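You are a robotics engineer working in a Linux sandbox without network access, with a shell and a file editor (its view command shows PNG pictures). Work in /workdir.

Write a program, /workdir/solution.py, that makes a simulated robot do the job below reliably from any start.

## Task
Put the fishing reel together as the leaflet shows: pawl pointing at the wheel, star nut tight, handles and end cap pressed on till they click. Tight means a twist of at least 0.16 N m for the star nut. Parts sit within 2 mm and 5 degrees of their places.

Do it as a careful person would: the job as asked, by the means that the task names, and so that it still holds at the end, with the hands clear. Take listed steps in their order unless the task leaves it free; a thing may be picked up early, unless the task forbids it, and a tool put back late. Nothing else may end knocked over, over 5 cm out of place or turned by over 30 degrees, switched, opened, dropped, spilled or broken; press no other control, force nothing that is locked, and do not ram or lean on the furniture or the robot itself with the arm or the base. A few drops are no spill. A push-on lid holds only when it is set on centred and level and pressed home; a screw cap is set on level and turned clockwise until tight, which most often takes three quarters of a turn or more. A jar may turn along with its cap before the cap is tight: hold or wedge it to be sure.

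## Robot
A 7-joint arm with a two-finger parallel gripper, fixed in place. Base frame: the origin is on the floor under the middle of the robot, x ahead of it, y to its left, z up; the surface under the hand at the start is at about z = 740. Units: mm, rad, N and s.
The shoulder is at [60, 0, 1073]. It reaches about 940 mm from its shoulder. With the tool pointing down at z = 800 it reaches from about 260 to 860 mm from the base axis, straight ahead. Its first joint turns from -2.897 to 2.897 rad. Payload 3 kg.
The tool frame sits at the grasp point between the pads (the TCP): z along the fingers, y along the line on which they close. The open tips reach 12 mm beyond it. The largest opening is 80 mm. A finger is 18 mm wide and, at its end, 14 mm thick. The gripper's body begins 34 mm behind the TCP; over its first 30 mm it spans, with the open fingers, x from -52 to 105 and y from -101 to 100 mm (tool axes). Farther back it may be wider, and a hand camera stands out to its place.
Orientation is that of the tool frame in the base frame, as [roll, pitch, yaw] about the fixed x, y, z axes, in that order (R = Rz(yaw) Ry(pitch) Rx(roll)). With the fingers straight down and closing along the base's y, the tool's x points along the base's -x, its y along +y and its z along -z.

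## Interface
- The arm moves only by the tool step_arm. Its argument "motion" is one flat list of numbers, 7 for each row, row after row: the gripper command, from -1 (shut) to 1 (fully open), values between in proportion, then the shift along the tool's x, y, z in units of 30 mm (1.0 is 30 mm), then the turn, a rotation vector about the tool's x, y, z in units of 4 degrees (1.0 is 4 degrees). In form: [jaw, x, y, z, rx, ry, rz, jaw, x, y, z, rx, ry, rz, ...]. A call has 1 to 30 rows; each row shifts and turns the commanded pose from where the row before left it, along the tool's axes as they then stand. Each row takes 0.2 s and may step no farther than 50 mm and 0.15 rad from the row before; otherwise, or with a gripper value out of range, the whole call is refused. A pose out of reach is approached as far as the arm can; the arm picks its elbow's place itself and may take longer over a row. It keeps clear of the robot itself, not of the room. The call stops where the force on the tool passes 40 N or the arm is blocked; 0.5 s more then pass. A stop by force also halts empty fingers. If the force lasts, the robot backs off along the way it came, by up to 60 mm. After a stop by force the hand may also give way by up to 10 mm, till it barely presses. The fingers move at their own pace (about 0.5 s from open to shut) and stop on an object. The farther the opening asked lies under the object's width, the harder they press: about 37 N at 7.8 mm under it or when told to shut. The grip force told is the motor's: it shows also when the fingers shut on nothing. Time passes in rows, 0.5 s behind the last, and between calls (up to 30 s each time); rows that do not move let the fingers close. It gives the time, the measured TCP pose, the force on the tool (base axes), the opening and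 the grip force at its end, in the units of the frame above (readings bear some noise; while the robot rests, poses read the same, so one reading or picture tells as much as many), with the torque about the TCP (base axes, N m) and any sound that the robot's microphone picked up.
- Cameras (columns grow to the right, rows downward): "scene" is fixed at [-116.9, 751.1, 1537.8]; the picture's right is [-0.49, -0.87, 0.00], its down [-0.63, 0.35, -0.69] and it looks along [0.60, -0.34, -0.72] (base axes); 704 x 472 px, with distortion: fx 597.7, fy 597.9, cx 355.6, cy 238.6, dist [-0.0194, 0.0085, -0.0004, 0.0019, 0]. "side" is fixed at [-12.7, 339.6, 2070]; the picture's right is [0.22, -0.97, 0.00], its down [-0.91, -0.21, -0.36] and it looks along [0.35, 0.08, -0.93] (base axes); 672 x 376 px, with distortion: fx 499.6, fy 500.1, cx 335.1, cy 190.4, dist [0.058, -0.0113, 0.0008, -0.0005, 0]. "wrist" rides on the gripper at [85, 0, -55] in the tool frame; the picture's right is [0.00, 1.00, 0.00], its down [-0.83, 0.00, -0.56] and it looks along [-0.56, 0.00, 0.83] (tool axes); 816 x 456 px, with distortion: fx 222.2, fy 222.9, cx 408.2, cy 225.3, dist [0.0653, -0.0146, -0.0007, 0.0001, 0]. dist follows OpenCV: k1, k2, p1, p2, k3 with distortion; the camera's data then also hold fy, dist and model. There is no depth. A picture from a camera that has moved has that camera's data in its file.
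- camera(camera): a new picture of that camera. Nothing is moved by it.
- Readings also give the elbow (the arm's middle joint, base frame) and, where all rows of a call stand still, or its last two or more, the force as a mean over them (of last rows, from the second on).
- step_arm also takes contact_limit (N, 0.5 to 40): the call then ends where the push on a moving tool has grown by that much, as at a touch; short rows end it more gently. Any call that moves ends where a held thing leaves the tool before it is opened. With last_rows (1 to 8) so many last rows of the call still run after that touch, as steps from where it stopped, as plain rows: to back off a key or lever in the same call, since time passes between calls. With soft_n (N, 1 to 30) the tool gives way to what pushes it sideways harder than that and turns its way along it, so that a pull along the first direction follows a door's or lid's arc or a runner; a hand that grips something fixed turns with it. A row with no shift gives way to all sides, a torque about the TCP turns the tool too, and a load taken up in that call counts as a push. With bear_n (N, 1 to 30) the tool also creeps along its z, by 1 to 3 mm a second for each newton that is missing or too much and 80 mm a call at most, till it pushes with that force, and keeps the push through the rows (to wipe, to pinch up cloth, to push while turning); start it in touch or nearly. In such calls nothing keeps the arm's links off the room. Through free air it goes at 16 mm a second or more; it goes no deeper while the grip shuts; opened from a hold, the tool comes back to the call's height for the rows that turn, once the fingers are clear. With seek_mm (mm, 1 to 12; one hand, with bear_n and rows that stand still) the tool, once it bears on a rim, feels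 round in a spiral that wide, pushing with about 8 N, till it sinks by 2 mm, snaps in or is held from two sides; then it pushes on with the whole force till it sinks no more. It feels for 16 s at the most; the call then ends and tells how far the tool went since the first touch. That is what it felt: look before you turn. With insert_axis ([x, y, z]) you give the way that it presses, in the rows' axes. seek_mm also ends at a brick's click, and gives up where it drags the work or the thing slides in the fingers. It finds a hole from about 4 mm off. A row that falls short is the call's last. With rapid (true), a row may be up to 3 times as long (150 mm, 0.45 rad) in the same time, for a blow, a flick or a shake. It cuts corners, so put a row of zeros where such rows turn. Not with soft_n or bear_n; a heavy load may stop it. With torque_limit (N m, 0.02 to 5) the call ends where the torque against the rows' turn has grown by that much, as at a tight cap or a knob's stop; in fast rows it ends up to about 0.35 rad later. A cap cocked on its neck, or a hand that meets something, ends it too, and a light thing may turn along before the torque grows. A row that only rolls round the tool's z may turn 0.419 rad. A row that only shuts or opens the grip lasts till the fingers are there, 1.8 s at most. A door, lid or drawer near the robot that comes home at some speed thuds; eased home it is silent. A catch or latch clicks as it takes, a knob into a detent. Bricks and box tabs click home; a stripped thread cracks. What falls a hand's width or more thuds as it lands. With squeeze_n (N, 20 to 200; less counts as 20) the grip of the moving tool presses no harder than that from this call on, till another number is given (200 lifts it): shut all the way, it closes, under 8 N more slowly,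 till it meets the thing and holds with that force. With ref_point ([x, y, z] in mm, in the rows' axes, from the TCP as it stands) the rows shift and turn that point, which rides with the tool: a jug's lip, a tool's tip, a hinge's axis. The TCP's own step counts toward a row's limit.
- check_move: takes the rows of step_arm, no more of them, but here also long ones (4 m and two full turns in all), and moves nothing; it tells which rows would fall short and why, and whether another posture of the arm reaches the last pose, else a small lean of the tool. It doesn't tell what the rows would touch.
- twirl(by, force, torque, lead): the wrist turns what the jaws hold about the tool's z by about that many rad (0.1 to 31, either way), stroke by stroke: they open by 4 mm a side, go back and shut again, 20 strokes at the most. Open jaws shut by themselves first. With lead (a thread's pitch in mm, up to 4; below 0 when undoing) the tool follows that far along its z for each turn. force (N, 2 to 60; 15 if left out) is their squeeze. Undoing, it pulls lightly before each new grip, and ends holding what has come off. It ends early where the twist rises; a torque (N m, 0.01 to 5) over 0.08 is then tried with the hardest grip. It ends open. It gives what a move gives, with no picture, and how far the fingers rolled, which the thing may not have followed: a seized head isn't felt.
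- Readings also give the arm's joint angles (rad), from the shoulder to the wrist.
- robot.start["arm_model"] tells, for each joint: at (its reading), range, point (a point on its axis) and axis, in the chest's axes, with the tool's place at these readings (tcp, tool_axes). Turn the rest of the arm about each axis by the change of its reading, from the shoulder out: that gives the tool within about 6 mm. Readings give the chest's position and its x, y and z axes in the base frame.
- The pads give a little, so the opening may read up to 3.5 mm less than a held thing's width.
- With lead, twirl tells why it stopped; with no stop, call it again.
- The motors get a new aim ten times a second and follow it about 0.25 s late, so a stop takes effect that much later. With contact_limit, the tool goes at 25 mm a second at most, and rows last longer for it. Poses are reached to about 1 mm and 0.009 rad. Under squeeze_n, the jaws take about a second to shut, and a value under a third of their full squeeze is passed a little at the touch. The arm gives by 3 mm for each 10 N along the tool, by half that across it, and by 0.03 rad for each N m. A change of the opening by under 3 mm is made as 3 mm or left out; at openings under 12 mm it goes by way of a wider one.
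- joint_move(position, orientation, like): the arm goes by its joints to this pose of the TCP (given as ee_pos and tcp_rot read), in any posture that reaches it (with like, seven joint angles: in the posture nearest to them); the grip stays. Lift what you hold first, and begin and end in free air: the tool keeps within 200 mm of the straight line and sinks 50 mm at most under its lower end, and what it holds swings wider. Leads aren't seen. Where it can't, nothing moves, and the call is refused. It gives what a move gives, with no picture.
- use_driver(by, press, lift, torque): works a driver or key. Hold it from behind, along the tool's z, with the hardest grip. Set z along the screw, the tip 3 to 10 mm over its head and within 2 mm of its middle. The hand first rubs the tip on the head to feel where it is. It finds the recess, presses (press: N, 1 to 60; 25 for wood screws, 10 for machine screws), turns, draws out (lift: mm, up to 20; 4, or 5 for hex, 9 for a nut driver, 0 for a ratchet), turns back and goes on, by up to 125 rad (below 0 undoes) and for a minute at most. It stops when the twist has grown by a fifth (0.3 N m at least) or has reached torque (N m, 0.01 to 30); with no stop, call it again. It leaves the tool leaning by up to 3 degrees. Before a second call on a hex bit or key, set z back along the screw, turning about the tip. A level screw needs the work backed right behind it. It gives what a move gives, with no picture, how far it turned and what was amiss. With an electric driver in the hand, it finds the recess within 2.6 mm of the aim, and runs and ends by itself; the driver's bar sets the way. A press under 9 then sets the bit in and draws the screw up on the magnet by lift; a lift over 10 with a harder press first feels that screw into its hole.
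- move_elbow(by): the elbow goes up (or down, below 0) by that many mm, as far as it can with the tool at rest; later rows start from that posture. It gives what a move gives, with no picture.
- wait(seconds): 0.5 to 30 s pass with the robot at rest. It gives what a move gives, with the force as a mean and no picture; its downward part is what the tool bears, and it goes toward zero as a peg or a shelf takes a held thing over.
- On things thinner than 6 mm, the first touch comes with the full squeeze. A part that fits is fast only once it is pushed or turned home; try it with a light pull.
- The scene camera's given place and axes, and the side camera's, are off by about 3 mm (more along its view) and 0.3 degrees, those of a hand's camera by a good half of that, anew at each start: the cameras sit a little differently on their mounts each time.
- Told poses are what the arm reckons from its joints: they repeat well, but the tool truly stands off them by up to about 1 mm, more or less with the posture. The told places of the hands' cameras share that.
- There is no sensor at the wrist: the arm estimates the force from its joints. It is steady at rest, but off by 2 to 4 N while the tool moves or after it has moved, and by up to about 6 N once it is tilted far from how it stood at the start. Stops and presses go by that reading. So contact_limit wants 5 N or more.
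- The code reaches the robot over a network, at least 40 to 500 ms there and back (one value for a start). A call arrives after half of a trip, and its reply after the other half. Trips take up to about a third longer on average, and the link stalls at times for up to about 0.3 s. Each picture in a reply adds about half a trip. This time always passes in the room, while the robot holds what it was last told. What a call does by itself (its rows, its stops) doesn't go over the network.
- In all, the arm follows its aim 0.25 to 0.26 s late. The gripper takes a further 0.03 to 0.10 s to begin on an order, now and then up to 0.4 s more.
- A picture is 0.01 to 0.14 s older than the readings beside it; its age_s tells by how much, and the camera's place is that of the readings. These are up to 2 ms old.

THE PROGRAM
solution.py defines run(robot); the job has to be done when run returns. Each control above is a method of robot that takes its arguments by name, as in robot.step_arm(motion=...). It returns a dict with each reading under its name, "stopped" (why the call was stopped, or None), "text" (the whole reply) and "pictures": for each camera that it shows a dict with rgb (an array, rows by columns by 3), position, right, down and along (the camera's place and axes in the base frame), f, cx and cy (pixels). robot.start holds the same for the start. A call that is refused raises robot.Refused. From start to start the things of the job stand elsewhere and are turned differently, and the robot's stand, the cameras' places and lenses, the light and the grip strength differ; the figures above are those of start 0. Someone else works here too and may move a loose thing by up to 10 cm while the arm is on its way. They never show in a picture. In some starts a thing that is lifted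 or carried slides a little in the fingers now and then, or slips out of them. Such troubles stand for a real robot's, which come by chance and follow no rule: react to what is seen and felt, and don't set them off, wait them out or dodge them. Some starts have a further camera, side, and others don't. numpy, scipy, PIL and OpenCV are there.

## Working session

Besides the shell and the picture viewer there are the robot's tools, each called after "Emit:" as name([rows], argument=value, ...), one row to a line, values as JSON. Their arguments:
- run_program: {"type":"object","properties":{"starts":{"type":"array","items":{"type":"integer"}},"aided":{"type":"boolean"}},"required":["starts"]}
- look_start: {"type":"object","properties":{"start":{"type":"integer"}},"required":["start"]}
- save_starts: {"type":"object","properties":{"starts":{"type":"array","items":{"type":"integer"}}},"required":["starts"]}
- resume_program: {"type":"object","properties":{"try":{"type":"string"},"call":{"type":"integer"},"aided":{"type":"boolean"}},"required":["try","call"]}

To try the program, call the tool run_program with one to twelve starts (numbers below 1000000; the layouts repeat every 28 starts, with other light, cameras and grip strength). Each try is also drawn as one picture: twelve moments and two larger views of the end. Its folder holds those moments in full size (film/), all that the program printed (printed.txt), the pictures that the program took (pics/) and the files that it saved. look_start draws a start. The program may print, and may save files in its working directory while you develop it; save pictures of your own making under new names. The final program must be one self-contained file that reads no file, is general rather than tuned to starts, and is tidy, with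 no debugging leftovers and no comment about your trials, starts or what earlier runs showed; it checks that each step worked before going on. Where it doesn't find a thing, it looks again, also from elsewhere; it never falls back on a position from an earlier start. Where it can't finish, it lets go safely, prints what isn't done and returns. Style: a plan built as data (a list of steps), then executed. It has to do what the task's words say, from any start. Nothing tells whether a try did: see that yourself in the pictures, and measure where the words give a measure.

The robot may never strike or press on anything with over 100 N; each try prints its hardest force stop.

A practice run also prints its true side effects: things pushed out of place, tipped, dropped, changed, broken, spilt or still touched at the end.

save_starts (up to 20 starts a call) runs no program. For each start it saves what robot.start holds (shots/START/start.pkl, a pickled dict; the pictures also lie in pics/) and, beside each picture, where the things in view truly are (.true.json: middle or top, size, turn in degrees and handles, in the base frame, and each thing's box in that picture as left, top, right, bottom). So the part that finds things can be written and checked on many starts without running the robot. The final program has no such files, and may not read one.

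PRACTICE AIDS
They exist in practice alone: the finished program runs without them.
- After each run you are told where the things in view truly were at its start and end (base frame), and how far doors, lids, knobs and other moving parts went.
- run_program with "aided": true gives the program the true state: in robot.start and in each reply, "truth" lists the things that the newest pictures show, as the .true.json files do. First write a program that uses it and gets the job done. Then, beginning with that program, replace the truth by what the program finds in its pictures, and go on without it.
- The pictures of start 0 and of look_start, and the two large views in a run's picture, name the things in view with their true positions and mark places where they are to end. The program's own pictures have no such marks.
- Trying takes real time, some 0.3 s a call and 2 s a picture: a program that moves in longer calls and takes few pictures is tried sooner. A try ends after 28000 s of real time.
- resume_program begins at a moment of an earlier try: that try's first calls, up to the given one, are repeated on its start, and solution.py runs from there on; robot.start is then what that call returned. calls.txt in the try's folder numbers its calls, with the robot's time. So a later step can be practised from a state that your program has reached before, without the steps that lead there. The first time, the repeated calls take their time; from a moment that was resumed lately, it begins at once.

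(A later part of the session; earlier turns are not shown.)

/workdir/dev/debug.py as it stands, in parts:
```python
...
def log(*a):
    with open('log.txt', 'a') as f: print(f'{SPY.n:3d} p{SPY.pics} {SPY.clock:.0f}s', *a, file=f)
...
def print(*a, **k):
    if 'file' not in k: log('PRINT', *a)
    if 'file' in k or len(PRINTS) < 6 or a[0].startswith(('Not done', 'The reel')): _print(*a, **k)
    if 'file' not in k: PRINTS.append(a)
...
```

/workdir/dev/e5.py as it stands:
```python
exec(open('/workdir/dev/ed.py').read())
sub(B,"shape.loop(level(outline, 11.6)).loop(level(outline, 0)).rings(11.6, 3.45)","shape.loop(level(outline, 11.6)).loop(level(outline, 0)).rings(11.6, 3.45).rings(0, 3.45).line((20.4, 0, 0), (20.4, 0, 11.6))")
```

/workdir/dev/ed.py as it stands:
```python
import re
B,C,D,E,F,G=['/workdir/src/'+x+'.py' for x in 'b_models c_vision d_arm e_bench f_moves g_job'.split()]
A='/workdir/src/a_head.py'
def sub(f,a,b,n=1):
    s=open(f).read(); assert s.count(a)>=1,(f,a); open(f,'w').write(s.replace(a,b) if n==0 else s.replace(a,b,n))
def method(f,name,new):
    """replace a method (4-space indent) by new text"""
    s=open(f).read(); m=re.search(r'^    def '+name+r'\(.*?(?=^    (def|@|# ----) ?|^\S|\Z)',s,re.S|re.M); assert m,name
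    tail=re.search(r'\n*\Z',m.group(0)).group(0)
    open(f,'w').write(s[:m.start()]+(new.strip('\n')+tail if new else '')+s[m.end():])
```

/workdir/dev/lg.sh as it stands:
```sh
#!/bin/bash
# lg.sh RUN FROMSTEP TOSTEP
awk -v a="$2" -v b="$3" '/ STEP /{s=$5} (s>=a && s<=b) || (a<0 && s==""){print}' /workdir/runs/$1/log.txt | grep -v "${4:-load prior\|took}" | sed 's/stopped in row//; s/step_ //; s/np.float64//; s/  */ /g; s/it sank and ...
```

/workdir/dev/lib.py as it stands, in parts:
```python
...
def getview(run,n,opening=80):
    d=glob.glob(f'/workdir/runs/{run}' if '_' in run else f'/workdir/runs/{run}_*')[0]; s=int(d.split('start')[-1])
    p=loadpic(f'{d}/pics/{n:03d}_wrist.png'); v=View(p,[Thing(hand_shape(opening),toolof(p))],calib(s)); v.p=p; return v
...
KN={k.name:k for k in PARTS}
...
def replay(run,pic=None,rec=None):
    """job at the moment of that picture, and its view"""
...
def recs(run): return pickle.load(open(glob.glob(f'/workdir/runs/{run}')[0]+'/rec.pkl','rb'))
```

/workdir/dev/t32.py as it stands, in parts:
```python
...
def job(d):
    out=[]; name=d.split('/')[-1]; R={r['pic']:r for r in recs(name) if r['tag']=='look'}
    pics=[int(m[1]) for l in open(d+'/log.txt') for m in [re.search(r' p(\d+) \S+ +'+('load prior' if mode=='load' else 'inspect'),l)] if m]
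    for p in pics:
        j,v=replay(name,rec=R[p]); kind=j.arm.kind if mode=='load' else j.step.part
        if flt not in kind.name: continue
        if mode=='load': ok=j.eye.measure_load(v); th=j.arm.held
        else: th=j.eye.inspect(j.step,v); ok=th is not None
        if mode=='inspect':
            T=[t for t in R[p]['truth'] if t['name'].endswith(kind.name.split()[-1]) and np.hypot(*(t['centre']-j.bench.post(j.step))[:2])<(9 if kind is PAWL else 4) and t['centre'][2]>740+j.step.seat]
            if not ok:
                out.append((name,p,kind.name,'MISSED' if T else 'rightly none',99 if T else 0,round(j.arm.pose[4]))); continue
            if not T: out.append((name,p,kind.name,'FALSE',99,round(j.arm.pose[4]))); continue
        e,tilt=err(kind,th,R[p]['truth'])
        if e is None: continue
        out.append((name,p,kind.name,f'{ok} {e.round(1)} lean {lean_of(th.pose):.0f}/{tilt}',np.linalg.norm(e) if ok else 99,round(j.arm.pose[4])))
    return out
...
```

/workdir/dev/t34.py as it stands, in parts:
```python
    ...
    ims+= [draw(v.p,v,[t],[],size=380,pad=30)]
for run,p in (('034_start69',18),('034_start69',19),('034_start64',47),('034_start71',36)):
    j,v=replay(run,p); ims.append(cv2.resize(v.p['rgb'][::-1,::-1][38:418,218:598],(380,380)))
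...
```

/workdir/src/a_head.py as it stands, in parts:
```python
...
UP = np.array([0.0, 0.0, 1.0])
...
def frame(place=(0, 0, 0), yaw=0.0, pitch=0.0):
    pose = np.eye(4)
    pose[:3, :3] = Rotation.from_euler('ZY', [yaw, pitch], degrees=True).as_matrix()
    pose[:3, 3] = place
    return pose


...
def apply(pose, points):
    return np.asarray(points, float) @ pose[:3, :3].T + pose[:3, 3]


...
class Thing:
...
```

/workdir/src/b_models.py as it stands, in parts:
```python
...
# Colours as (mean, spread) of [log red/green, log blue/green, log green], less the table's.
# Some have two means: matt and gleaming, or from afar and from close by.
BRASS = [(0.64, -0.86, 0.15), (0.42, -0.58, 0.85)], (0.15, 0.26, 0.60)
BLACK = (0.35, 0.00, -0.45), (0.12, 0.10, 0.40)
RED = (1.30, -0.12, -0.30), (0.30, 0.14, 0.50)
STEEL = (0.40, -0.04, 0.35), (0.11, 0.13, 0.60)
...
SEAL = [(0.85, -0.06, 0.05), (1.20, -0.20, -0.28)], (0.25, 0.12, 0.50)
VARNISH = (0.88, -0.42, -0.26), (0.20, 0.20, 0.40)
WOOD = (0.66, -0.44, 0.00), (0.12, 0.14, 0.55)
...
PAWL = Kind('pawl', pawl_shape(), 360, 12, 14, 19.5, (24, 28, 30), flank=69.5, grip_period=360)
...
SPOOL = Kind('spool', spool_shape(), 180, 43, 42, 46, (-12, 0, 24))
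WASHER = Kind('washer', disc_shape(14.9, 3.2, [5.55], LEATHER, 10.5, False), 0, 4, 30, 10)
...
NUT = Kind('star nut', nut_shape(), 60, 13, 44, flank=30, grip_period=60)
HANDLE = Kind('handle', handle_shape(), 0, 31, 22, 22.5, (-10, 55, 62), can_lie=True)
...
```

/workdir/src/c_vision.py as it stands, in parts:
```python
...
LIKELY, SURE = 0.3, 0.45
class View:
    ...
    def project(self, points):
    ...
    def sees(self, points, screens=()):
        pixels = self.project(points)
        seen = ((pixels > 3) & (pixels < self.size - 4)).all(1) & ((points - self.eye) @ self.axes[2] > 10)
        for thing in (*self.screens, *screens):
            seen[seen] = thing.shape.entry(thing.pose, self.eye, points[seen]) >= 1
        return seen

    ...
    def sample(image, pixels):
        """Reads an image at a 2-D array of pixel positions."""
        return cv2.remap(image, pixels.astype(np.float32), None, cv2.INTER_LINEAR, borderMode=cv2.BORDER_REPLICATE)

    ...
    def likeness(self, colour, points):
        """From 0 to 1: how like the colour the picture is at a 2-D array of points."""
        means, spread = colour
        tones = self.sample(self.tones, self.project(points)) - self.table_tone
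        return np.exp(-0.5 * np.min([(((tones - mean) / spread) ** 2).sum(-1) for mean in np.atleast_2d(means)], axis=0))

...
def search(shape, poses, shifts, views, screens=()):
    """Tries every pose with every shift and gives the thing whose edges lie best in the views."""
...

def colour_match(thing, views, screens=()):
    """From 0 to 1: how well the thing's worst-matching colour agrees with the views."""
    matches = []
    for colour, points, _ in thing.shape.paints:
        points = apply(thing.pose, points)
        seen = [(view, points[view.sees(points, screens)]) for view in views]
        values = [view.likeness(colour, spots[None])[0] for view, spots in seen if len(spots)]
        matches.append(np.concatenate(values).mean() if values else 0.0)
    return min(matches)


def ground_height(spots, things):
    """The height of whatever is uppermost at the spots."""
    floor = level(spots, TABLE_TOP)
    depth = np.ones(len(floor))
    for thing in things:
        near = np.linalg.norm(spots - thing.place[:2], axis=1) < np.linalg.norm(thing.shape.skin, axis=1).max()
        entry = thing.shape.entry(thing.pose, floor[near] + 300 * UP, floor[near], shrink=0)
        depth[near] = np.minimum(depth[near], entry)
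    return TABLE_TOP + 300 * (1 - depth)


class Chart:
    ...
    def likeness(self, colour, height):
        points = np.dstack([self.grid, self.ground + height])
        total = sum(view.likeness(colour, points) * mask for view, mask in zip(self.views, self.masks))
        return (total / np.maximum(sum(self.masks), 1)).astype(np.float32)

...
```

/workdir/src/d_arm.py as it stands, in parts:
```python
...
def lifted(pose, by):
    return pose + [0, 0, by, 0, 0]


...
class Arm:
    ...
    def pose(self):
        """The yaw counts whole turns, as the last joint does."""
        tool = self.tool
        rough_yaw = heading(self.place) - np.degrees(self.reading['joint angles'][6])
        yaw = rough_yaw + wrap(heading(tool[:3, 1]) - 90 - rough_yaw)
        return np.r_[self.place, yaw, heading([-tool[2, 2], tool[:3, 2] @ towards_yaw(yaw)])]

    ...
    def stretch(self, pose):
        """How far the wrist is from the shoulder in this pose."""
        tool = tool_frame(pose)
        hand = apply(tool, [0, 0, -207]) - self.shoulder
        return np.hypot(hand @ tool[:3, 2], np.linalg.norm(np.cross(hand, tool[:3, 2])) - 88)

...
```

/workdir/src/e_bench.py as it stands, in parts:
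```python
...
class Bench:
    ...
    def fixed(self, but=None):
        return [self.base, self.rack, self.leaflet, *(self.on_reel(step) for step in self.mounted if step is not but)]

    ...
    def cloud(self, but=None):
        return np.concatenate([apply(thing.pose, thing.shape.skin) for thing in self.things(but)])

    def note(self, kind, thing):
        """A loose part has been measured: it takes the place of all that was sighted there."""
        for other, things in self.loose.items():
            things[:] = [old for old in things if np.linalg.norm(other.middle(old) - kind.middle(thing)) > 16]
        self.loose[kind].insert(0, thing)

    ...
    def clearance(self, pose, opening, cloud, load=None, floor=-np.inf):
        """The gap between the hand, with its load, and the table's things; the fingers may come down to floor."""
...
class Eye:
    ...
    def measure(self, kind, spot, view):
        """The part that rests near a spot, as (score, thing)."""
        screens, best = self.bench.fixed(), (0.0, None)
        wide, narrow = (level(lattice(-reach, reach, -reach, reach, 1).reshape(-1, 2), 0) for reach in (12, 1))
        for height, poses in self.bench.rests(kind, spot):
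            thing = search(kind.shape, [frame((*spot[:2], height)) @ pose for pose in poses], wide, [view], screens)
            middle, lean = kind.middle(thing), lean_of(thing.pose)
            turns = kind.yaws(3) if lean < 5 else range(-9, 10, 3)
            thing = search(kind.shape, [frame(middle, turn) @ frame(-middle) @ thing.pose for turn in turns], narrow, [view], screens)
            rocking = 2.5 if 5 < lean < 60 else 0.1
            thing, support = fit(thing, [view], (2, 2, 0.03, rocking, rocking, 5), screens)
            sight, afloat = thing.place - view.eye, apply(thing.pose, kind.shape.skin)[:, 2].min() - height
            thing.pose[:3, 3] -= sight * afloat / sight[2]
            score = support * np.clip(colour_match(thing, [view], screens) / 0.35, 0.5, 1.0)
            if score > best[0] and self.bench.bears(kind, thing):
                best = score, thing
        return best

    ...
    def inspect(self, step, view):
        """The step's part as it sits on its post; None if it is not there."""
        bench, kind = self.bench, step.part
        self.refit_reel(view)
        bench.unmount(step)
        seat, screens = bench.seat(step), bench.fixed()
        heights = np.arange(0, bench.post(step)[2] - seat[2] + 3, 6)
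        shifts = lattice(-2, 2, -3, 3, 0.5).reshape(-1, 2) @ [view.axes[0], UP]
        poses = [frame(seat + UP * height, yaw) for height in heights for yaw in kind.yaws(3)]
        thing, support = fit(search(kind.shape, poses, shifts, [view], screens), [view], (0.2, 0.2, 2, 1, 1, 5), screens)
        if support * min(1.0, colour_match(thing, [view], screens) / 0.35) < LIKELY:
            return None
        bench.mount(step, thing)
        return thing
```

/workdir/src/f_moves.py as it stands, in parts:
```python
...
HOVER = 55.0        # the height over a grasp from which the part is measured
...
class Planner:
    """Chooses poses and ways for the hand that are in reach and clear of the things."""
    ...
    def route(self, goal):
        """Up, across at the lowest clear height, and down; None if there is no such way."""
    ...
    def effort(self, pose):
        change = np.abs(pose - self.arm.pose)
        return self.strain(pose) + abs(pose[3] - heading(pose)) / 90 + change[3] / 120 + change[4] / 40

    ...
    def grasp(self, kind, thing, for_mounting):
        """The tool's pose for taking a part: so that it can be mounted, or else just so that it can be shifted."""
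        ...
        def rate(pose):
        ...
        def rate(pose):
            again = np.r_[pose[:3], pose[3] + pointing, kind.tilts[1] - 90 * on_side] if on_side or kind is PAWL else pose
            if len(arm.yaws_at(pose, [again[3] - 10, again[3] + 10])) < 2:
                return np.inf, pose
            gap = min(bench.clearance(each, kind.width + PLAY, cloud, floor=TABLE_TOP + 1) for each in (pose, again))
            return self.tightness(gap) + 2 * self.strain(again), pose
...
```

```bash
cd /workdir/dev && export OMP_NUM_THREADS=1; cat > t36.py <<'E'
# colour match of every correctly measured loose part in the runs
from lib import *
import re
from multiprocessing import Pool
def job(d):
    out=[]; name=d.split('/')[-1]
    try: R=[r for r in recs(name) if r['tag']=='look']
    except Exception: return []
    for a,b in zip(R,R[1:]+[None]):
        pass
    L=open(d+'/log.txt').read().splitlines(); RP={r['pic']:r for r in R}; seen=set()
    for l in L:
        m=re.search(r' p(\d+) \S+ +measure (\D+) ([\d.]+) \[([^\]]+)\] lean (\d+) ERR \[([^\]]+)\]',l)
        if not m or np.linalg.norm(np.array(m[6].split(),float))>5 or (m[1],m[2]) in seen or int(m[5])>5: continue
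        seen.add((m[1],m[2])); k=KN[m[2]]
        if k is HANDLE or (len(sys.argv)>2 and sys.argv[2] not in k.name): continue
        j,v=replay(name,rec=RP[int(m[1])]); c=np.array(m[4].split(),float); pose=frame(c-UP*{SPOOL:47}.get(k,k.height)/2)
        if k is PAWL:
            t=[t for t in j.r['truth'] if 'pawl' in t['name']][0]; pose=pose@frame(yaw=t['yaw']-180)@frame((-6.5,0,0))
        if k is NUT:
            t=[t for t in j.r['truth'] if 'nut' in t['name']][0]; pose=pose@frame(yaw=t['yaw']-180)
        col,pts,_=k.shape.paints[0]; P=apply(pose,pts); T=v.sample(v.tones,v.project(P)[None])[0]-v.table_tone
        out.append((k.name,round(float(colour_match(Thing(k.shape,pose),[v],j.bench.fixed())),2),name,int(m[1]),round(j.arm.pose[4]),np.median(T[:8],0),np.median(T[-6:],0)))
    return out
with Pool(2) as P: A=sum(P.map(job,[d for g in sys.argv[1].split(',') for d in sorted(glob.glob('/workdir/runs/'+g))]),[])
for k in sorted({a[0] for a in A}):
    e=sorted([a for a in A if a[0]==k],key=lambda a:a[1]); print(k,len(e),'median',np.median([a[1] for a in e]))
    for a in e[:int(sys.argv[3]) if len(sys.argv)>3 else 4]: print('   ',*a[1:])
E
python3 t36.py '025_*,029_*,034_*'
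```

```text
bearing 68 median 0.805
    0.36 029_start58 37 0 [ 1.33 -0.32 -0.48] [ 1.36 -0.33 -0.55]
    0.54 029_start58 38 0 [ 1.17 -0.23 -0.72] [ 1.2  -0.24 -0.75]
    0.59 029_start69 21 0 [ 0.98 -0.05 -0.35] [ 1.04 -0.04 -0.45]
    0.62 034_start73 26 0 [ 1.17 -0.19 -0.68] [ 1.27 -0.24 -0.8 ]
click wheel 36 median 0.765
    0.29 025_start45 8 0 [ 0.78 -1.1  -0.3 ] [ 0.77 -1.09 -0.35]
    0.52 034_start73 8 0 [ 0.72 -1.08 -0.18] [ 0.71 -1.06 -0.23]
    0.54 034_start68 16 0 [ 0.47 -0.9   0.62] [ 0.5  -0.92  0.59]
    0.55 025_start36 8 0 [ 0.53 -0.73  0.92] [ 0.56 -0.77  0.9 ]
collar 29 median 0.78
    0.25 034_start68 37 0 [ 0.42 -0.02 -1.02] [ 0.42 -0.01 -1.01]
    0.26 034_start68 28 0 [ 0.42 -0.02 -1.  ] [ 0.41 -0.03 -1.02]
    0.35 025_start36 30 8 [0.39 0.04 0.11] [0.38 0.03 0.07]
    0.42 029_start59 35 0 [ 0.43 -0.05  0.03] [ 0.42 -0.05 -0.07]
end cap 19 median 0.69
    0.23 034_start67 63 14 [ 0.78 -1.24 -0.63] [ 0.77 -1.17 -0.6 ]
    0.3 029_start66 54 2 [ 0.76 -1.14 -0.34] [ 0.77 -1.16 -0.36]
    0.47 029_start57 54 0 [ 0.54 -0.91  0.75] [ 0.54 -0.9   0.75]
    0.49 029_start65 57 0 [ 0.76 -1.07 -0.11] [ 0.76 -1.07 -0.12]
pawl 75 median 0.41
    0.05 034_start56 41 28 [ 0.59 -0.04  0.6 ] [ 1.53 -0.22 -1.18]
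    0.05 034_start56 50 28 [ 0.57 -0.04  0.64] [ 1.52 -0.22 -1.19]
    0.05 034_start56 60 28 [ 0.58 -0.04  0.69] [ 1.56 -0.22 -1.2 ]
    0.05 034_start56 70 28 [ 0.57 -0.04  0.6 ] [ 1.54 -0.23 -1.25]
spool 31 median 0.49
    0.25 034_start76 20 20 [ 0.76 -0.43 -0.74] [ 0.94 -0.51 -0.68]
    0.34 029_start62 20 4 [ 0.62 -0.06 -0.12] [ 0.98 -0.58 -0.53]
    0.38 029_start57 20 0 [ 0.71 -0.15  0.27] [ 0.83 -0.41 -0.18]
    0.38 029_start65 20 0 [ 0.62 -0.05  0.11] [ 0.92 -0.47 -0.38]
star nut 22 median 0.825
    0.5 025_start36 33 0 [0.4  0.04 1.01] [0.4  0.03 0.97]
    0.66 029_start65 39 0 [0.43 0.03 0.75] [0.43 0.02 0.78]
    0.73 025_start40 41 0 [ 0.39 -0.    0.84] [ 0.38 -0.01  0.82]
    0.73 025_start54 50 0 [0.43 0.02 0.7 ] [0.43 0.02 0.69]
washer 32 median 0.925
    0.36 029_start75 43 20 [ 0.53 -0.59  0.51] [ 0.55 -0.59  0.5 ]
    0.4 029_start70 29 4 [ 0.54 -0.6   0.34] [ 0.55 -0.6   0.32]
    0.45 029_start75 42 0 [ 0.55 -0.56  0.43] [ 0.57 -0.57  0.41]
    0.48 025_start54 44 0 [ 0.57 -0.62  0.64] [ 0.6  -0.64  0.62]
```

```bash
cd /workdir && export OMP_NUM_THREADS=1; cat > /tmp/e.py <<'E'
exec(open('/workdir/dev/ed.py').read())
sub(E,"score = support * np.clip(colour_match(thing, [view], screens) / 0.35, 0.5, 1.0)\n            if score","score = support * colour_match(thing, view, screens)\n            if score")
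sub(E,"support * min(1.0, colour_match(thing, [view], screens) / 0.35) < LIKELY","support * colour_match(thing, view, screens) < LIKELY")
s=open(C).read(); a=s.index('def colour_match'); b=s.index('def ground_height')
open(C,'w').write(s[:a]+'''def colour_match(thing, view, screens):
    """From 0 to 1: how well a part's colour shows in the view; a third of its points is enough."""
    (colour, points, _), = thing.shape.paints
    points = apply(thing.pose, points)
    points = points[view.sees(points, screens)]
    return min(1.0, 3 * view.likeness(colour, points[None]).mean()) if len(points) else 0.0


'''+s[b:])
sub(B,"""# Some have two means: matt and gleaming, or from afar and from close by.
BRASS = [(0.64, -0.86, 0.15), (0.42, -0.58, 0.85)], (0.15, 0.26, 0.60)
BLACK = (0.35, 0.00, -0.45), (0.12, 0.10, 0.40)
RED = (1.30, -0.12, -0.30), (0.30, 0.14, 0.50)""","""# Some have several means: matt, gleaming and shaded, or from afar and from close by.
BRASS = [(0.64, -0.86, 0.15), (0.42, -0.58, 0.85), (0.76, -1.15, -0.40)], (0.15, 0.26, 0.60)
BLACK = [(0.35, 0.00, -0.45), (0.42, -0.02, -0.95)], (0.12, 0.10, 0.40)
RED = [(1.30, -0.12, -0.30), (1.50, -0.22, -1.10)], (0.30, 0.14, 0.50)""")
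sub(B,"VARNISH = (0.88, -0.42, -0.26), (0.20, 0.20, 0.40)","VARNISH = [(0.88, -0.42, -0.26), (0.85, -0.47, -0.70)], (0.20, 0.20, 0.40)")
E
python3 /tmp/e.py; sed -i 's/colour_match(Thing(k.shape,pose),\[v\],/colour_match(Thing(k.shape,pose),v,/' dev/t36.py; cat dev/t33.py; (cd dev; python3 t36.py '025_*,029_*,034_*' '' 2)
```

```text
from lib import *
run=sys.argv[1]; R=[r for r in recs(run) if r['tag']=='look']; js,_=replay(run,rec=[r for r in R if r['step']==0][0])
V=[replay(run,rec=r)[1] for r in R if r['step'] is None]
print(len(V)); V=V[1:]
ch=js.eye.chart(V,700*towards_yaw(heading(js.bench.base.place)),600)
for k in PARTS: print(k.name,[(round(s,2),t.place[:2].round().tolist()) for s,t in ch.find(k,4)])
sheet([cv2.resize(v.p['rgb'],(612,342)) for v in V],2)
bearing 68 median 1.0
    1.0 025_start33 15 24 [ 1.12 -0.14 -0.14] [ 1.27 -0.19 -0.33]
    1.0 025_start33 21 0 [ 1.18 -0.2  -0.07] [ 1.2  -0.2  -0.09]
click wheel 36 median 1.0
    1.0 025_start33 8 0 [ 0.73 -1.    0.12] [ 0.72 -0.99  0.1 ]
    1.0 025_start36 8 0 [ 0.53 -0.73  0.92] [ 0.56 -0.77  0.9 ]
collar 29 median 1.0
    1.0 025_start33 53 0 [ 0.41 -0.01 -0.36] [ 0.42 -0.02 -0.41]
    1.0 025_start36 30 8 [0.39 0.04 0.11] [0.38 0.03 0.07]
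end cap 19 median 1.0
    1.0 025_start54 62 0 [ 0.66 -0.92  0.35] [ 0.66 -0.92  0.33]
    1.0 029_start57 54 0 [ 0.54 -0.91  0.75] [ 0.54 -0.9   0.75]
pawl 75 median 1.0
    1.0 025_start33 11 28 [ 1.19 -0.08 -0.04] [ 1.57 -0.19 -1.44]
    1.0 025_start36 14 28 [ 1.42 -0.12 -0.35] [ 1.68 -0.18 -0.49]
spool 31 median 1.0
    1.0 025_start33 41 0 [ 0.65 -0.1   0.14] [ 0.93 -0.5  -0.06]
    1.0 025_start36 20 20 [ 0.59 -0.32  0.45] [ 0.95 -0.58 -0.16]
star nut 22 median 1.0
    1.0 025_start33 56 0 [ 0.41 -0.    0.53] [ 0.42 -0.    0.56]
    1.0 025_start36 33 0 [0.4  0.04 1.01] [0.4  0.03 0.97]
washer 32 median 1.0
    1.0 025_start33 50 24 [ 0.79 -0.71  0.33] [ 0.79 -0.7   0.33]
    1.0 025_start36 27 16 [ 0.77 -0.7   0.51] [ 0.77 -0.69  0.48]
```

```bash
cd /workdir && export OMP_NUM_THREADS=1; (python3 dev/t11.py | grep FALSE | cut -c1-300) & cd dev; cat > t37.py <<'E'
from lib import *
j,v=replay('034_start71',36); b=j.bench
s,th=j.eye.measure(WASHER,b.loose[WASHER][0].place,v); b.note(WASHER,th); j.arm.opening=41
print(b.base.place,b.base.yaw,b.rack.place,b.rack.yaw,apply(np.linalg.inv(b.base.pose),b.leaflet.place),apply(np.linalg.inv(b.base.pose),th.place),{k.name:[t.place for t in v] for k,v in b.loose.items() if v})
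ch=Planner.choose
def choose(self,options,rate):
    rows=[(c+self.effort(p),*rate(p)) for c,p in options]
    print(len(rows),'inf effort',sum(r[0]==np.inf for r in rows),'inf rate',sum(r[1]==np.inf for r in rows))
    for c,f,p in sorted(rows,key=lambda r:r[0]+r[1])[:8]: print(round(c,1),round(f,1),p,self.route(lifted(p,HOVER)) is not None, round(self.arm.stretch(p)),round(self.arm.stretch(lifted(p,HOVER))))
    for c,p in options:
        if p[4]==0: print('   ',p[3],rate(p),b.clearance(p,41,b.cloud(th),floor=759))
    return ch(self,options,rate)
Planner.choose=choose
print(j.planner.grasp(WASHER,th,True))
E
python3 t37.py; wait
```

```text
    FALSE []
    FALSE ['bearing21', 'spool23', 'washer24', 'spool25', 'spool22', 'washer30', 'washer28', 'spool26']
    FALSE []
    FALSE []
    FALSE []
    FALSE ['nut27']
    FALSE ['collar23', 'collar20']
    FALSE ['nut28', 'nut24', 'nut26', 'bearing25', 'nut20', 'nut24']
    FALSE ['bearing21', 'spool21', 'washer30', 'handle23', 'wheel31', 'spool33', 'handle31', 'wheel26', 'spool34', 'handle22', 'wheel33', 'washer32', 'handle33', 'wheel22', 'spool40', 'handle29', 'wheel30', 'bearing30', 'washer34', 'handle44', 'handle28', 'spool21', 'wheel25', 'spool31']Traceback (most recent call last):
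  File "/workdir/dev/t37.py", line 3, in <module>
    s,th=j.eye.measure(WASHER,b.loose[WASHER][0].place,v); b.note(WASHER,th); j.arm.opening=41
                              ~~~~~~~~~~~~~~~^^^
IndexError: list index out of range
```

```bash
cd /workdir/dev && export OMP_NUM_THREADS=1; sed -i 's/b.loose\[WASHER\]\[0\].place/np.array([740.7,140.2,757])/' t37.py; python3 t37.py
```

```text
[700.24 -80.44 740.  ] -0.0672318723732534 [740.17 142.51 740.  ] -0.35124269255391644 [146.31 118.53   0.  ] [ 40.23 220.65  15.  ] {'spool': [array([754.31, 104.09, 747.51])], 'washer': [array([740.73, 140.16, 755.  ])], 'collar': [array([556.63, -75.42, 740.07])], 'star nut': [array([475.93, 154.22, 739.68])], 'handle': [array([ 460.37, -123.85,  750.91]), array([ 629.39, -385.61,  751.8 ])], 'end cap': [array([ 539.  , -172.24,  740.68]), array([267.49, 407.57, 749.15])]}
280 inf effort 7 inf rate 280
0.1 inf [740.73 140.16 807.01   0.     0.02] True 610 607
0.6 inf [740.73 140.16 807.75   0.     4.02] True 597 593
1.1 inf [740.73 140.16 808.42   0.     8.02] True 584 580
1.1 inf [740.73 140.16 806.13   0.    -7.98] True 638 636
inf inf [740.73 140.16 807.34   0.   -23.98] True 698 697
1.6 inf [740.73 140.16 809.03   0.    12.02] True 572 567
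0.6 inf [740.73 140.16 806.4    0.    -3.98] True 624 621
5.4 inf [740.73 140.16 806.94   0.   -19.98] True 683 682
None
```

```bash
cd /workdir && W=150 dev/lg.sh 034_start58 3 4 | tail -42; echo; W=150 dev/lg.sh 034_start67 2 4 | grep -v "measure\|plan grasp\|base \[" | head -50
```

```text
275 p43 409s [586.6 473.4 851.9] F [-5.1 -5.9 21.7] w 15.5 
276 p43 410s [586.6 473.4 851.9] F [-6.1 -6.9 25.1] w 15.5 
277 p43 411s [586.7 473.5 851.9] F [-7.3 -8. 28.8] w 15.5 
278 p43 412s [586.7 473.5 851.9] F [-8.4 -9.1 32.1] w 15.5 
279 p43 412s [586.7 473.5 851.9] F [-7.4 -9.5 35.2] w 15.5 
280 p43 414s pressed 2.9
280 p43 414s PRINT spool on the spindle: the part does not go down to its seat
281 p43 414s plan viewing [586.6 473. 926. 30. 0. ] 
283 p44 416s base [586.7 472.9 740. ] 44.8 [91.5] []
283 p44 416s inspect 0.75 2.3 [587.8 473.1 819.8] lean 0 ERR [-0.2 0.1 2.8] tilt 0 dyaw -0.4 yaw -89
284 p45 416s base [586.7 472.9 740. ] 44.8 [90.7] []
284 p45 416s inspect 0.76 2.3 [587.8 473.1 819.8] lean 0 ERR [-0.2 0.1 2.8] tilt 0 dyaw -0.3 yaw -89
284 p45 416s STEP 4 bearing on the spindle
285 p45 416s plan grasp [424.9 692.4 768.7 90. 24. ] (True,)
287 p46 428s measure bearing 0.82 [424.8 695.3 759. ] lean 0 ERR [0.8 2.3 0. ] tilt 0
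288 p46 428s plan grasp [424.8 695.3 769. 75. 20.1] (True,)
290 p47 432s measure bearing 0.76 [425.5 695.3 759. ] lean 0 ERR [1.5 2.3 0. ] tilt 0
291 p47 432s plan grasp [425.5 695.3 769. 75. 20. ] (True,)
297 p47 441s plan mounting [586.8 473. 849. 40. 19.9] 
299 p48 445s load [0.79, 0.78] [ 4.6 0.4 11.6] [586.6 473.9 906.4] lean 1 ERR [1.6 0.9 1.4] tilt 0
299 p48 445s base [586.6 473. 740. ] 45.7 [87.9] [90]
303 p48 451s [587.6 473.6 894. ] F [ 1.5 -0.1 0.2] w 25.1 9: TOUCH 
303 p48 451s seek from [0.3 0.5 0. ]
304 p48 457s [589.6 475.7 889.9] F [ 2.5 1.9 -0.2] w 25.1 3: SANK 
305 p48 460s [589.7 475.6 888.7] F [ 2. -0.1 -0.1] w 25.1 11: TOUCH 
306 p49 460s load [0.56, 0.86] [5.5 0.5 9.1] [587.5 474.4 882.3] lean 4 ERR [0.5 0.4 2.3] tilt 3
306 p49 460s release [ 1.1 1.6 -1.7]
309 p50 463s base [586.7 472.9 740. ] 45.6 [88.0] [90]
309 p50 463s inspect 0.94 43.9 [586.3 473.2 882.9] lean 3 ERR [-0.7 -0.8 2.9] tilt 3
310 p50 463s plan pressing [586.7 472.9 855. 40. 0. ] 
313 p50 471s [588.3 473.8 867. ] F [ 0.4 -1. 21. ] w 15.1 
314 p50 472s [588.3 474.1 865.7] F [ 0.5 -1.3 21.4] w 15.1 
315 p50 473s [588.3 474.2 863.1] F [-0.2 -1.4 21.6] w 15.1 
316 p50 474s [588.4 474.2 861.3] F [ 0. -1.4 21.3] w 15.1 
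317 p50 475s [588.4 474.1 859.2] F [ 0. -0.9 21.6] w 15.1 
318 p50 476s [588.5 474.2 857.3] F [-0.5 -0.9 21.2] w 15.1 
319 p50 477s [588.4 474.2 855.9] F [-1. -1.3 22.8] w 15.1 
320 p50 478s [588.4 474.2 855.8] F [-2.1 -2.4 26.4] w 15.1 
321 p50 478s [588.4 474.2 855.8] F [-3.4 -3.6 29.9] w 15.1 
322 p50 479s [588.5 474.2 855.7] F [-4.4 -4.5 33.5] w 15.1 
323 p50 480s [588.5 474.2 855.7] F [-6. -5.9 37.2] w 15.1 
324 p50 482s pressed 0.7

 84 p18 134s STEP 2 bearing on the spindle
 94 p19 148s plan mounting [650.5 19.9 849. 10. -0.2] 
 96 p20 151s load [0.84, 0.86] [-0.3 -0.1 13.6] [649.9 19.6 905.9] lean 1 ERR [-0.1 -0.4 0.9] tilt 0
103 p20 159s [649.9 20. 892.7] F [ 0.7 -0.7 0.6] w 24.0 11: TOUCH 
103 p20 159s seek from [-0.2 0.1 -0.9]
104 p20 168s [649.7 20.3 890.3] F [0.8 0.5 0. ] w 24.0 3: SANK 
105 p20 171s [649.7 20.3 890.3] F [0.4 0.5 0.7] w 24.0 9: TOUCH 
106 p21 171s load [0.87, 0.88] [-0.5 -0.1 13.9] [650.3 20.3 880.4] lean 0 ERR [0.3 0.3 0.4] tilt 1
106 p21 171s release [-0.2 0.5 -3.6]
109 p22 173s inspect 0.92 86.5 [650.5 19.9 880.5] lean 0 ERR [ 0.5 -0.1 0.5] tilt 1
110 p22 173s plan pressing [650.5 19.5 849. 10. 0. ] 
118 p22 182s [651.1 19.4 893.4] F [-0.6 -0.3 1.2] w 15.2 8: TOUCH 
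119 p22 183s pressed 44.4
120 p22 183s plan pressing [652.2 21.5 812.8 50. -47. ] 
123 p22 190s [654. 22.5 894.4] F [1.2 0.4 4.9] w 15.2 9: TOUCH 
125 p22 191s [653.9 22.5 894.3] F [ 0.8 -0.1 11.6] w 15.2 
126 p22 192s [654. 22.5 894.2] F [-0.7 0. 16.4] w 15.2 
127 p22 193s [654. 22.4 894.2] F [-2. -0.3 21.3] w 15.2 
128 p22 193s [654. 22.4 894.1] F [-3.7 -0.4 25.7] w 15.2 
129 p22 194s [653.8 22.4 893.9] F [-5. -0.6 30. ] w 15.6 
130 p22 195s [653.8 22.3 888.8] F [-3.2 -1.4 23.7] w 15.2 
131 p22 196s [653.8 22.3 886.6] F [-3.3 -1.5 24.1] w 15.2 
132 p22 196s [653.8 22.5 884.9] F [-3.9 -1.5 24.4] w 15.2 
133 p22 197s [653.9 22.2 883. ] F [-3.4 -0.5 24.5] w 15.2 
134 p22 198s [654. 22.2 880.9] F [-2.8 -1.1 24.2] w 15.2 
135 p22 199s [653.8 22.3 878.7] F [-3.4 -0.4 23.3] w 15.2 
136 p22 200s [654. 22.3 875.9] F [-2.7 -0.6 22.4] w 15.2 
137 p22 200s [654. 22.2 873.7] F [-2.8 -0.2 23.2] w 15.2 
138 p22 201s [654. 22.2 872.9] F [-3.7 -0.6 24.3] w 15.6 
139 p22 202s [654.2 22.1 870.7] F [-4.1 -0.7 24.3] w 15.2 
140 p22 203s [654.1 22.1 869.4] F [-4.9 0. 25.7] w 15.6 
141 p22 203s [653.9 22.4 866.4] F [-3.7 0.2 24.5] w 15.6 
142 p22 204s [654. 22.3 864.5] F [-4.4 0. 25.7] w 15.6 
143 p22 205s [654. 22.4 862. ] F [-4.2 -0.4 25.3] w 15.6 
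144 p22 206s [653.9 22.3 859.4] F [-4.2 -0.5 25.1] w 15.6 
145 p22 207s [654.2 22.2 857. ] F [-3.4 -1.2 24.8] w 15.6 
146 p22 207s [654. 22.4 855.9] F [-3. -0.6 25.7] w 15.6 
147 p22 208s [653.9 22.4 853.8] F [-3.1 -0.4 25.3] w 15.6 
148 p22 209s [653.9 22.5 851.6] F [-2.9 -0.6 24.3] w 15.6 
149 p22 210s [654. 22.3 849.3] F [-3.6 0.2 23.5] w 15.6 
150 p22 210s [653.9 22.4 847.2] F [-3.3 0.1 22.6] w 15.6 
151 p22 211s [654. 22.3 845.5] F [-2.6 -0.1 23.9] w 15.6 
152 p22 212s [654. 22.4 843. ] F [-1.8 0.5 23.3] w 15.6 
153 p22 213s [654.1 22.3 840.6] F [-2.9 -0.1 23.5] w 15.6 
154 p22 214s pressed 27.8
154 p22 214s PRINT bearing on the spindle: the part does not go down to its seat
155 p22 214s plan viewing [650.5 19.5 926. 0. 0. ] 
157 p23 218s inspect 0.73 29.0 [650.7 20. 823. ] lean 1 ERR [ 0.7 -0. -0. ] tilt 7
158 p24 218s inspect 0.75 28.9 [650.7 20.1 822.9] lean 1 ERR [ 0.7 0.1 -0.1] tilt 7
159 p24 218s plan pressing [652.2 21.6 812.8 50. -47. ] 
```

```bash
cd /workdir && for d in runs/034_* runs/029_*; do echo -n "$(basename $d): "; awk '/ STEP /{s=$5} /pressed/{printf "s%s:%s ", s, $NF} END{print ""}' $d/log.txt; done; for d in runs/034_* runs/029_*; do echo -n "$(basename $d): "; awk '/ STEP /{s=$5} / inspect /{if(s==0||s==1||s==3||s==5||s==6||s==7) printf "s%s:%s ", s, $6} END{print ""}' $d/log.txt; done
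```

```text
034_start56: 
034_start58: s2:7.2 s2:1.5 s3:2.9 s4:0.7 s8:-0.3 s9:0.4 s10:1.9 
034_start60: s2:10.6 s2:-0.1 s4:-0.9 s8:-1.8 s9:-1.6 s10:0.4 
034_start61: s2:9.5 s2:-0.3 s4:-1.1 s8:-1.3 s9:-2.1 s10:-0.3 
034_start64: s2:10.9 s2:-0.4 s4:-1.2 
034_start67: s2:44.4 s2:27.8 s2:-1.2 s4:-1.3 s8:-2.1 s9:-2.0 s10:-0.2 
034_start68: s2:8.8 s2:-0.3 s4:-1.3 s8:-1.6 s9:-1.6 s10:0.1 
034_start69: 
034_start71: s2:8.4 s2:0.9 s4:-0.1 
034_start72: s2:12.5 s2:-0.8 s4:-1.6 s8:-2.0 s9:-2.6 s10:-0.4 
034_start73: s2:10.1 s2:0.7 s4:-0.1 s8:-0.1 s9:-0.7 s10:1.2 
034_start76: s2:10.2 s2:-1.0 s4:-1.4 s8:-1.1 s9:-2.1 s10:-0.3 
029_start57: s2:7.3 s2:-0.1 s4:-1.0 s8:-1.7 s9:-1.2 s10:0.4 
029_start58: s2:6.4 s2:1.5 s4:13.8 s4:0.7 
029_start59: s2:8.9 s2:0.0 s4:-0.8 s8:-1.6 s9:-1.4 s10:-0.1 
029_start62: s2:7.5 s2:-0.4 s4:-1.0 s8:-1.3 s9:-1.6 s10:0.2 
029_start63: s2:7.7 s2:-0.1 s4:-0.7 s8:-1.6 s9:-1.2 s10:0.2 
029_start65: s2:7.9 s2:-0.2 s4:-0.9 s8:-1.2 s9:-1.9 s10:0.3 
029_start66: s2:10.7 s2:-0.2 s4:-0.9 s8:-1.2 s9:-1.2 s10:0.4 
029_start69: s2:8.0 s2:-2.9 s2:-2.7 s2:-2.8 s2:-3.0 s2:-2.9 
029_start70: s2:8.7 s2:-0.1 s4:-0.7 s8:-2.1 s9:-1.4 s10:0.4 
029_start71: 
029_start74: s2:8.1 s2:-0.3 s4:-1.0 s8:-1.5 s9:-0.7 s10:0.5 
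029_start75: s2:12.0 s2:-0.4 s4:-0.9 s8:-1.6 s9:-1.9 s10:0.4 
034_start56: s0:0.7 
034_start58: s0:0.5 s1:2.1 s1:1.8 s1:1.4 s1:1.6 s1:1.8 s1:1.6 s1:1.6 s1:0.2 s1:0.4 s1:1.9 s1:1.9 s1:1.7 s1:1.9 s3:2.9 s3:2.9 s3:2.3 s3:2.3 s5:1.7 s6:2.0 s7:11.7 s7:2.4 
034_start60: s0:-0.7 s1:0.3 s1:0.6 s3:0.5 s5:-0.8 s6:-1.0 s7:9.2 s7:0.2 
034_start61: s0:0.2 s1:1.1 s3:0.5 s5:-1.2 s6:-0.9 s7:9.2 s7:-0.1 
034_start64: s0:-0.3 s1:0.5 s3:0.3 s5:-1.5 s6:-1.4 s7:9.0 s7:-0.0 
034_start67: s0:-1.1 s1:0.1 s1:-0.2 s1:0.3 s3:-0.1 s5:-1.1 s6:-1.4 s7:8.9 s7:-0.6 
034_start68: s0:None s0:0.5 s1:0.5 s3:0.4 s5:-0.9 s6:-1.8 s7:8.9 s7:-0.0 
034_start69: s0:1.6 s1:-0.5 
034_start71: s0:1.6 s1:0.9 s3:1.3 
034_start72: s0:-0.5 s1:None s1:0.1 s3:0.0 s5:-1.6 s6:-2.4 s7:8.9 s7:-0.5 
034_start73: s0:None s0:0.8 s1:0.0 s3:0.7 s5:-0.3 s6:-0.2 s7:9.8 s7:0.4 
034_start76: s0:0.2 s1:-0.2 s3:-0.6 s5:-1.4 s6:-1.5 s7:8.4 s7:-0.8 
029_start57: s0:0.4 s1:0.5 s3:0.9 s5:-0.3 s6:-0.5 s7:9.7 s7:0.8 
029_start58: s0:0.1 s1:1.7 s3:2.2 s5:None s5:None 
029_start59: s0:-0.4 s1:0.4 s3:0.5 s5:-1.6 s6:-1.4 s7:8.6 s7:-0.5 
029_start62: s0:0.2 s1:0.2 s3:0.5 s5:-0.7 s6:-0.6 s7:9.6 s7:0.6 
029_start63: s0:-0.1 s1:0.4 s3:0.4 s5:-0.9 s6:-0.3 s7:9.7 s7:0.6 
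029_start65: s0:0.8 s1:0.4 s3:None s3:0.5 s5:-0.5 s6:-1.0 s7:9.1 s7:0.7 
029_start66: s0:0.2 s1:0.3 s3:0.7 s5:-0.9 s6:-0.8 s7:9.1 s7:0.3 
029_start69: s0:0.7 s1:-0.1 s1:-0.5 
029_start70: s0:0.0 s1:1.1 s3:0.1 s5:0.1 s6:-0.7 s7:10.0 s7:1.0 
029_start71: 
029_start74: s0:-0.3 s1:0.6 s1:0.8 s1:0.6 s1:0.8 s3:0.7 s5:-0.9 s6:-0.3 s7:9.4 s7:0.6 
029_start75: s0:0.8 s1:None s1:0.6 s3:0.3 s5:-0.6 s6:-1.0 s7:9.6 s7:0.4 
```

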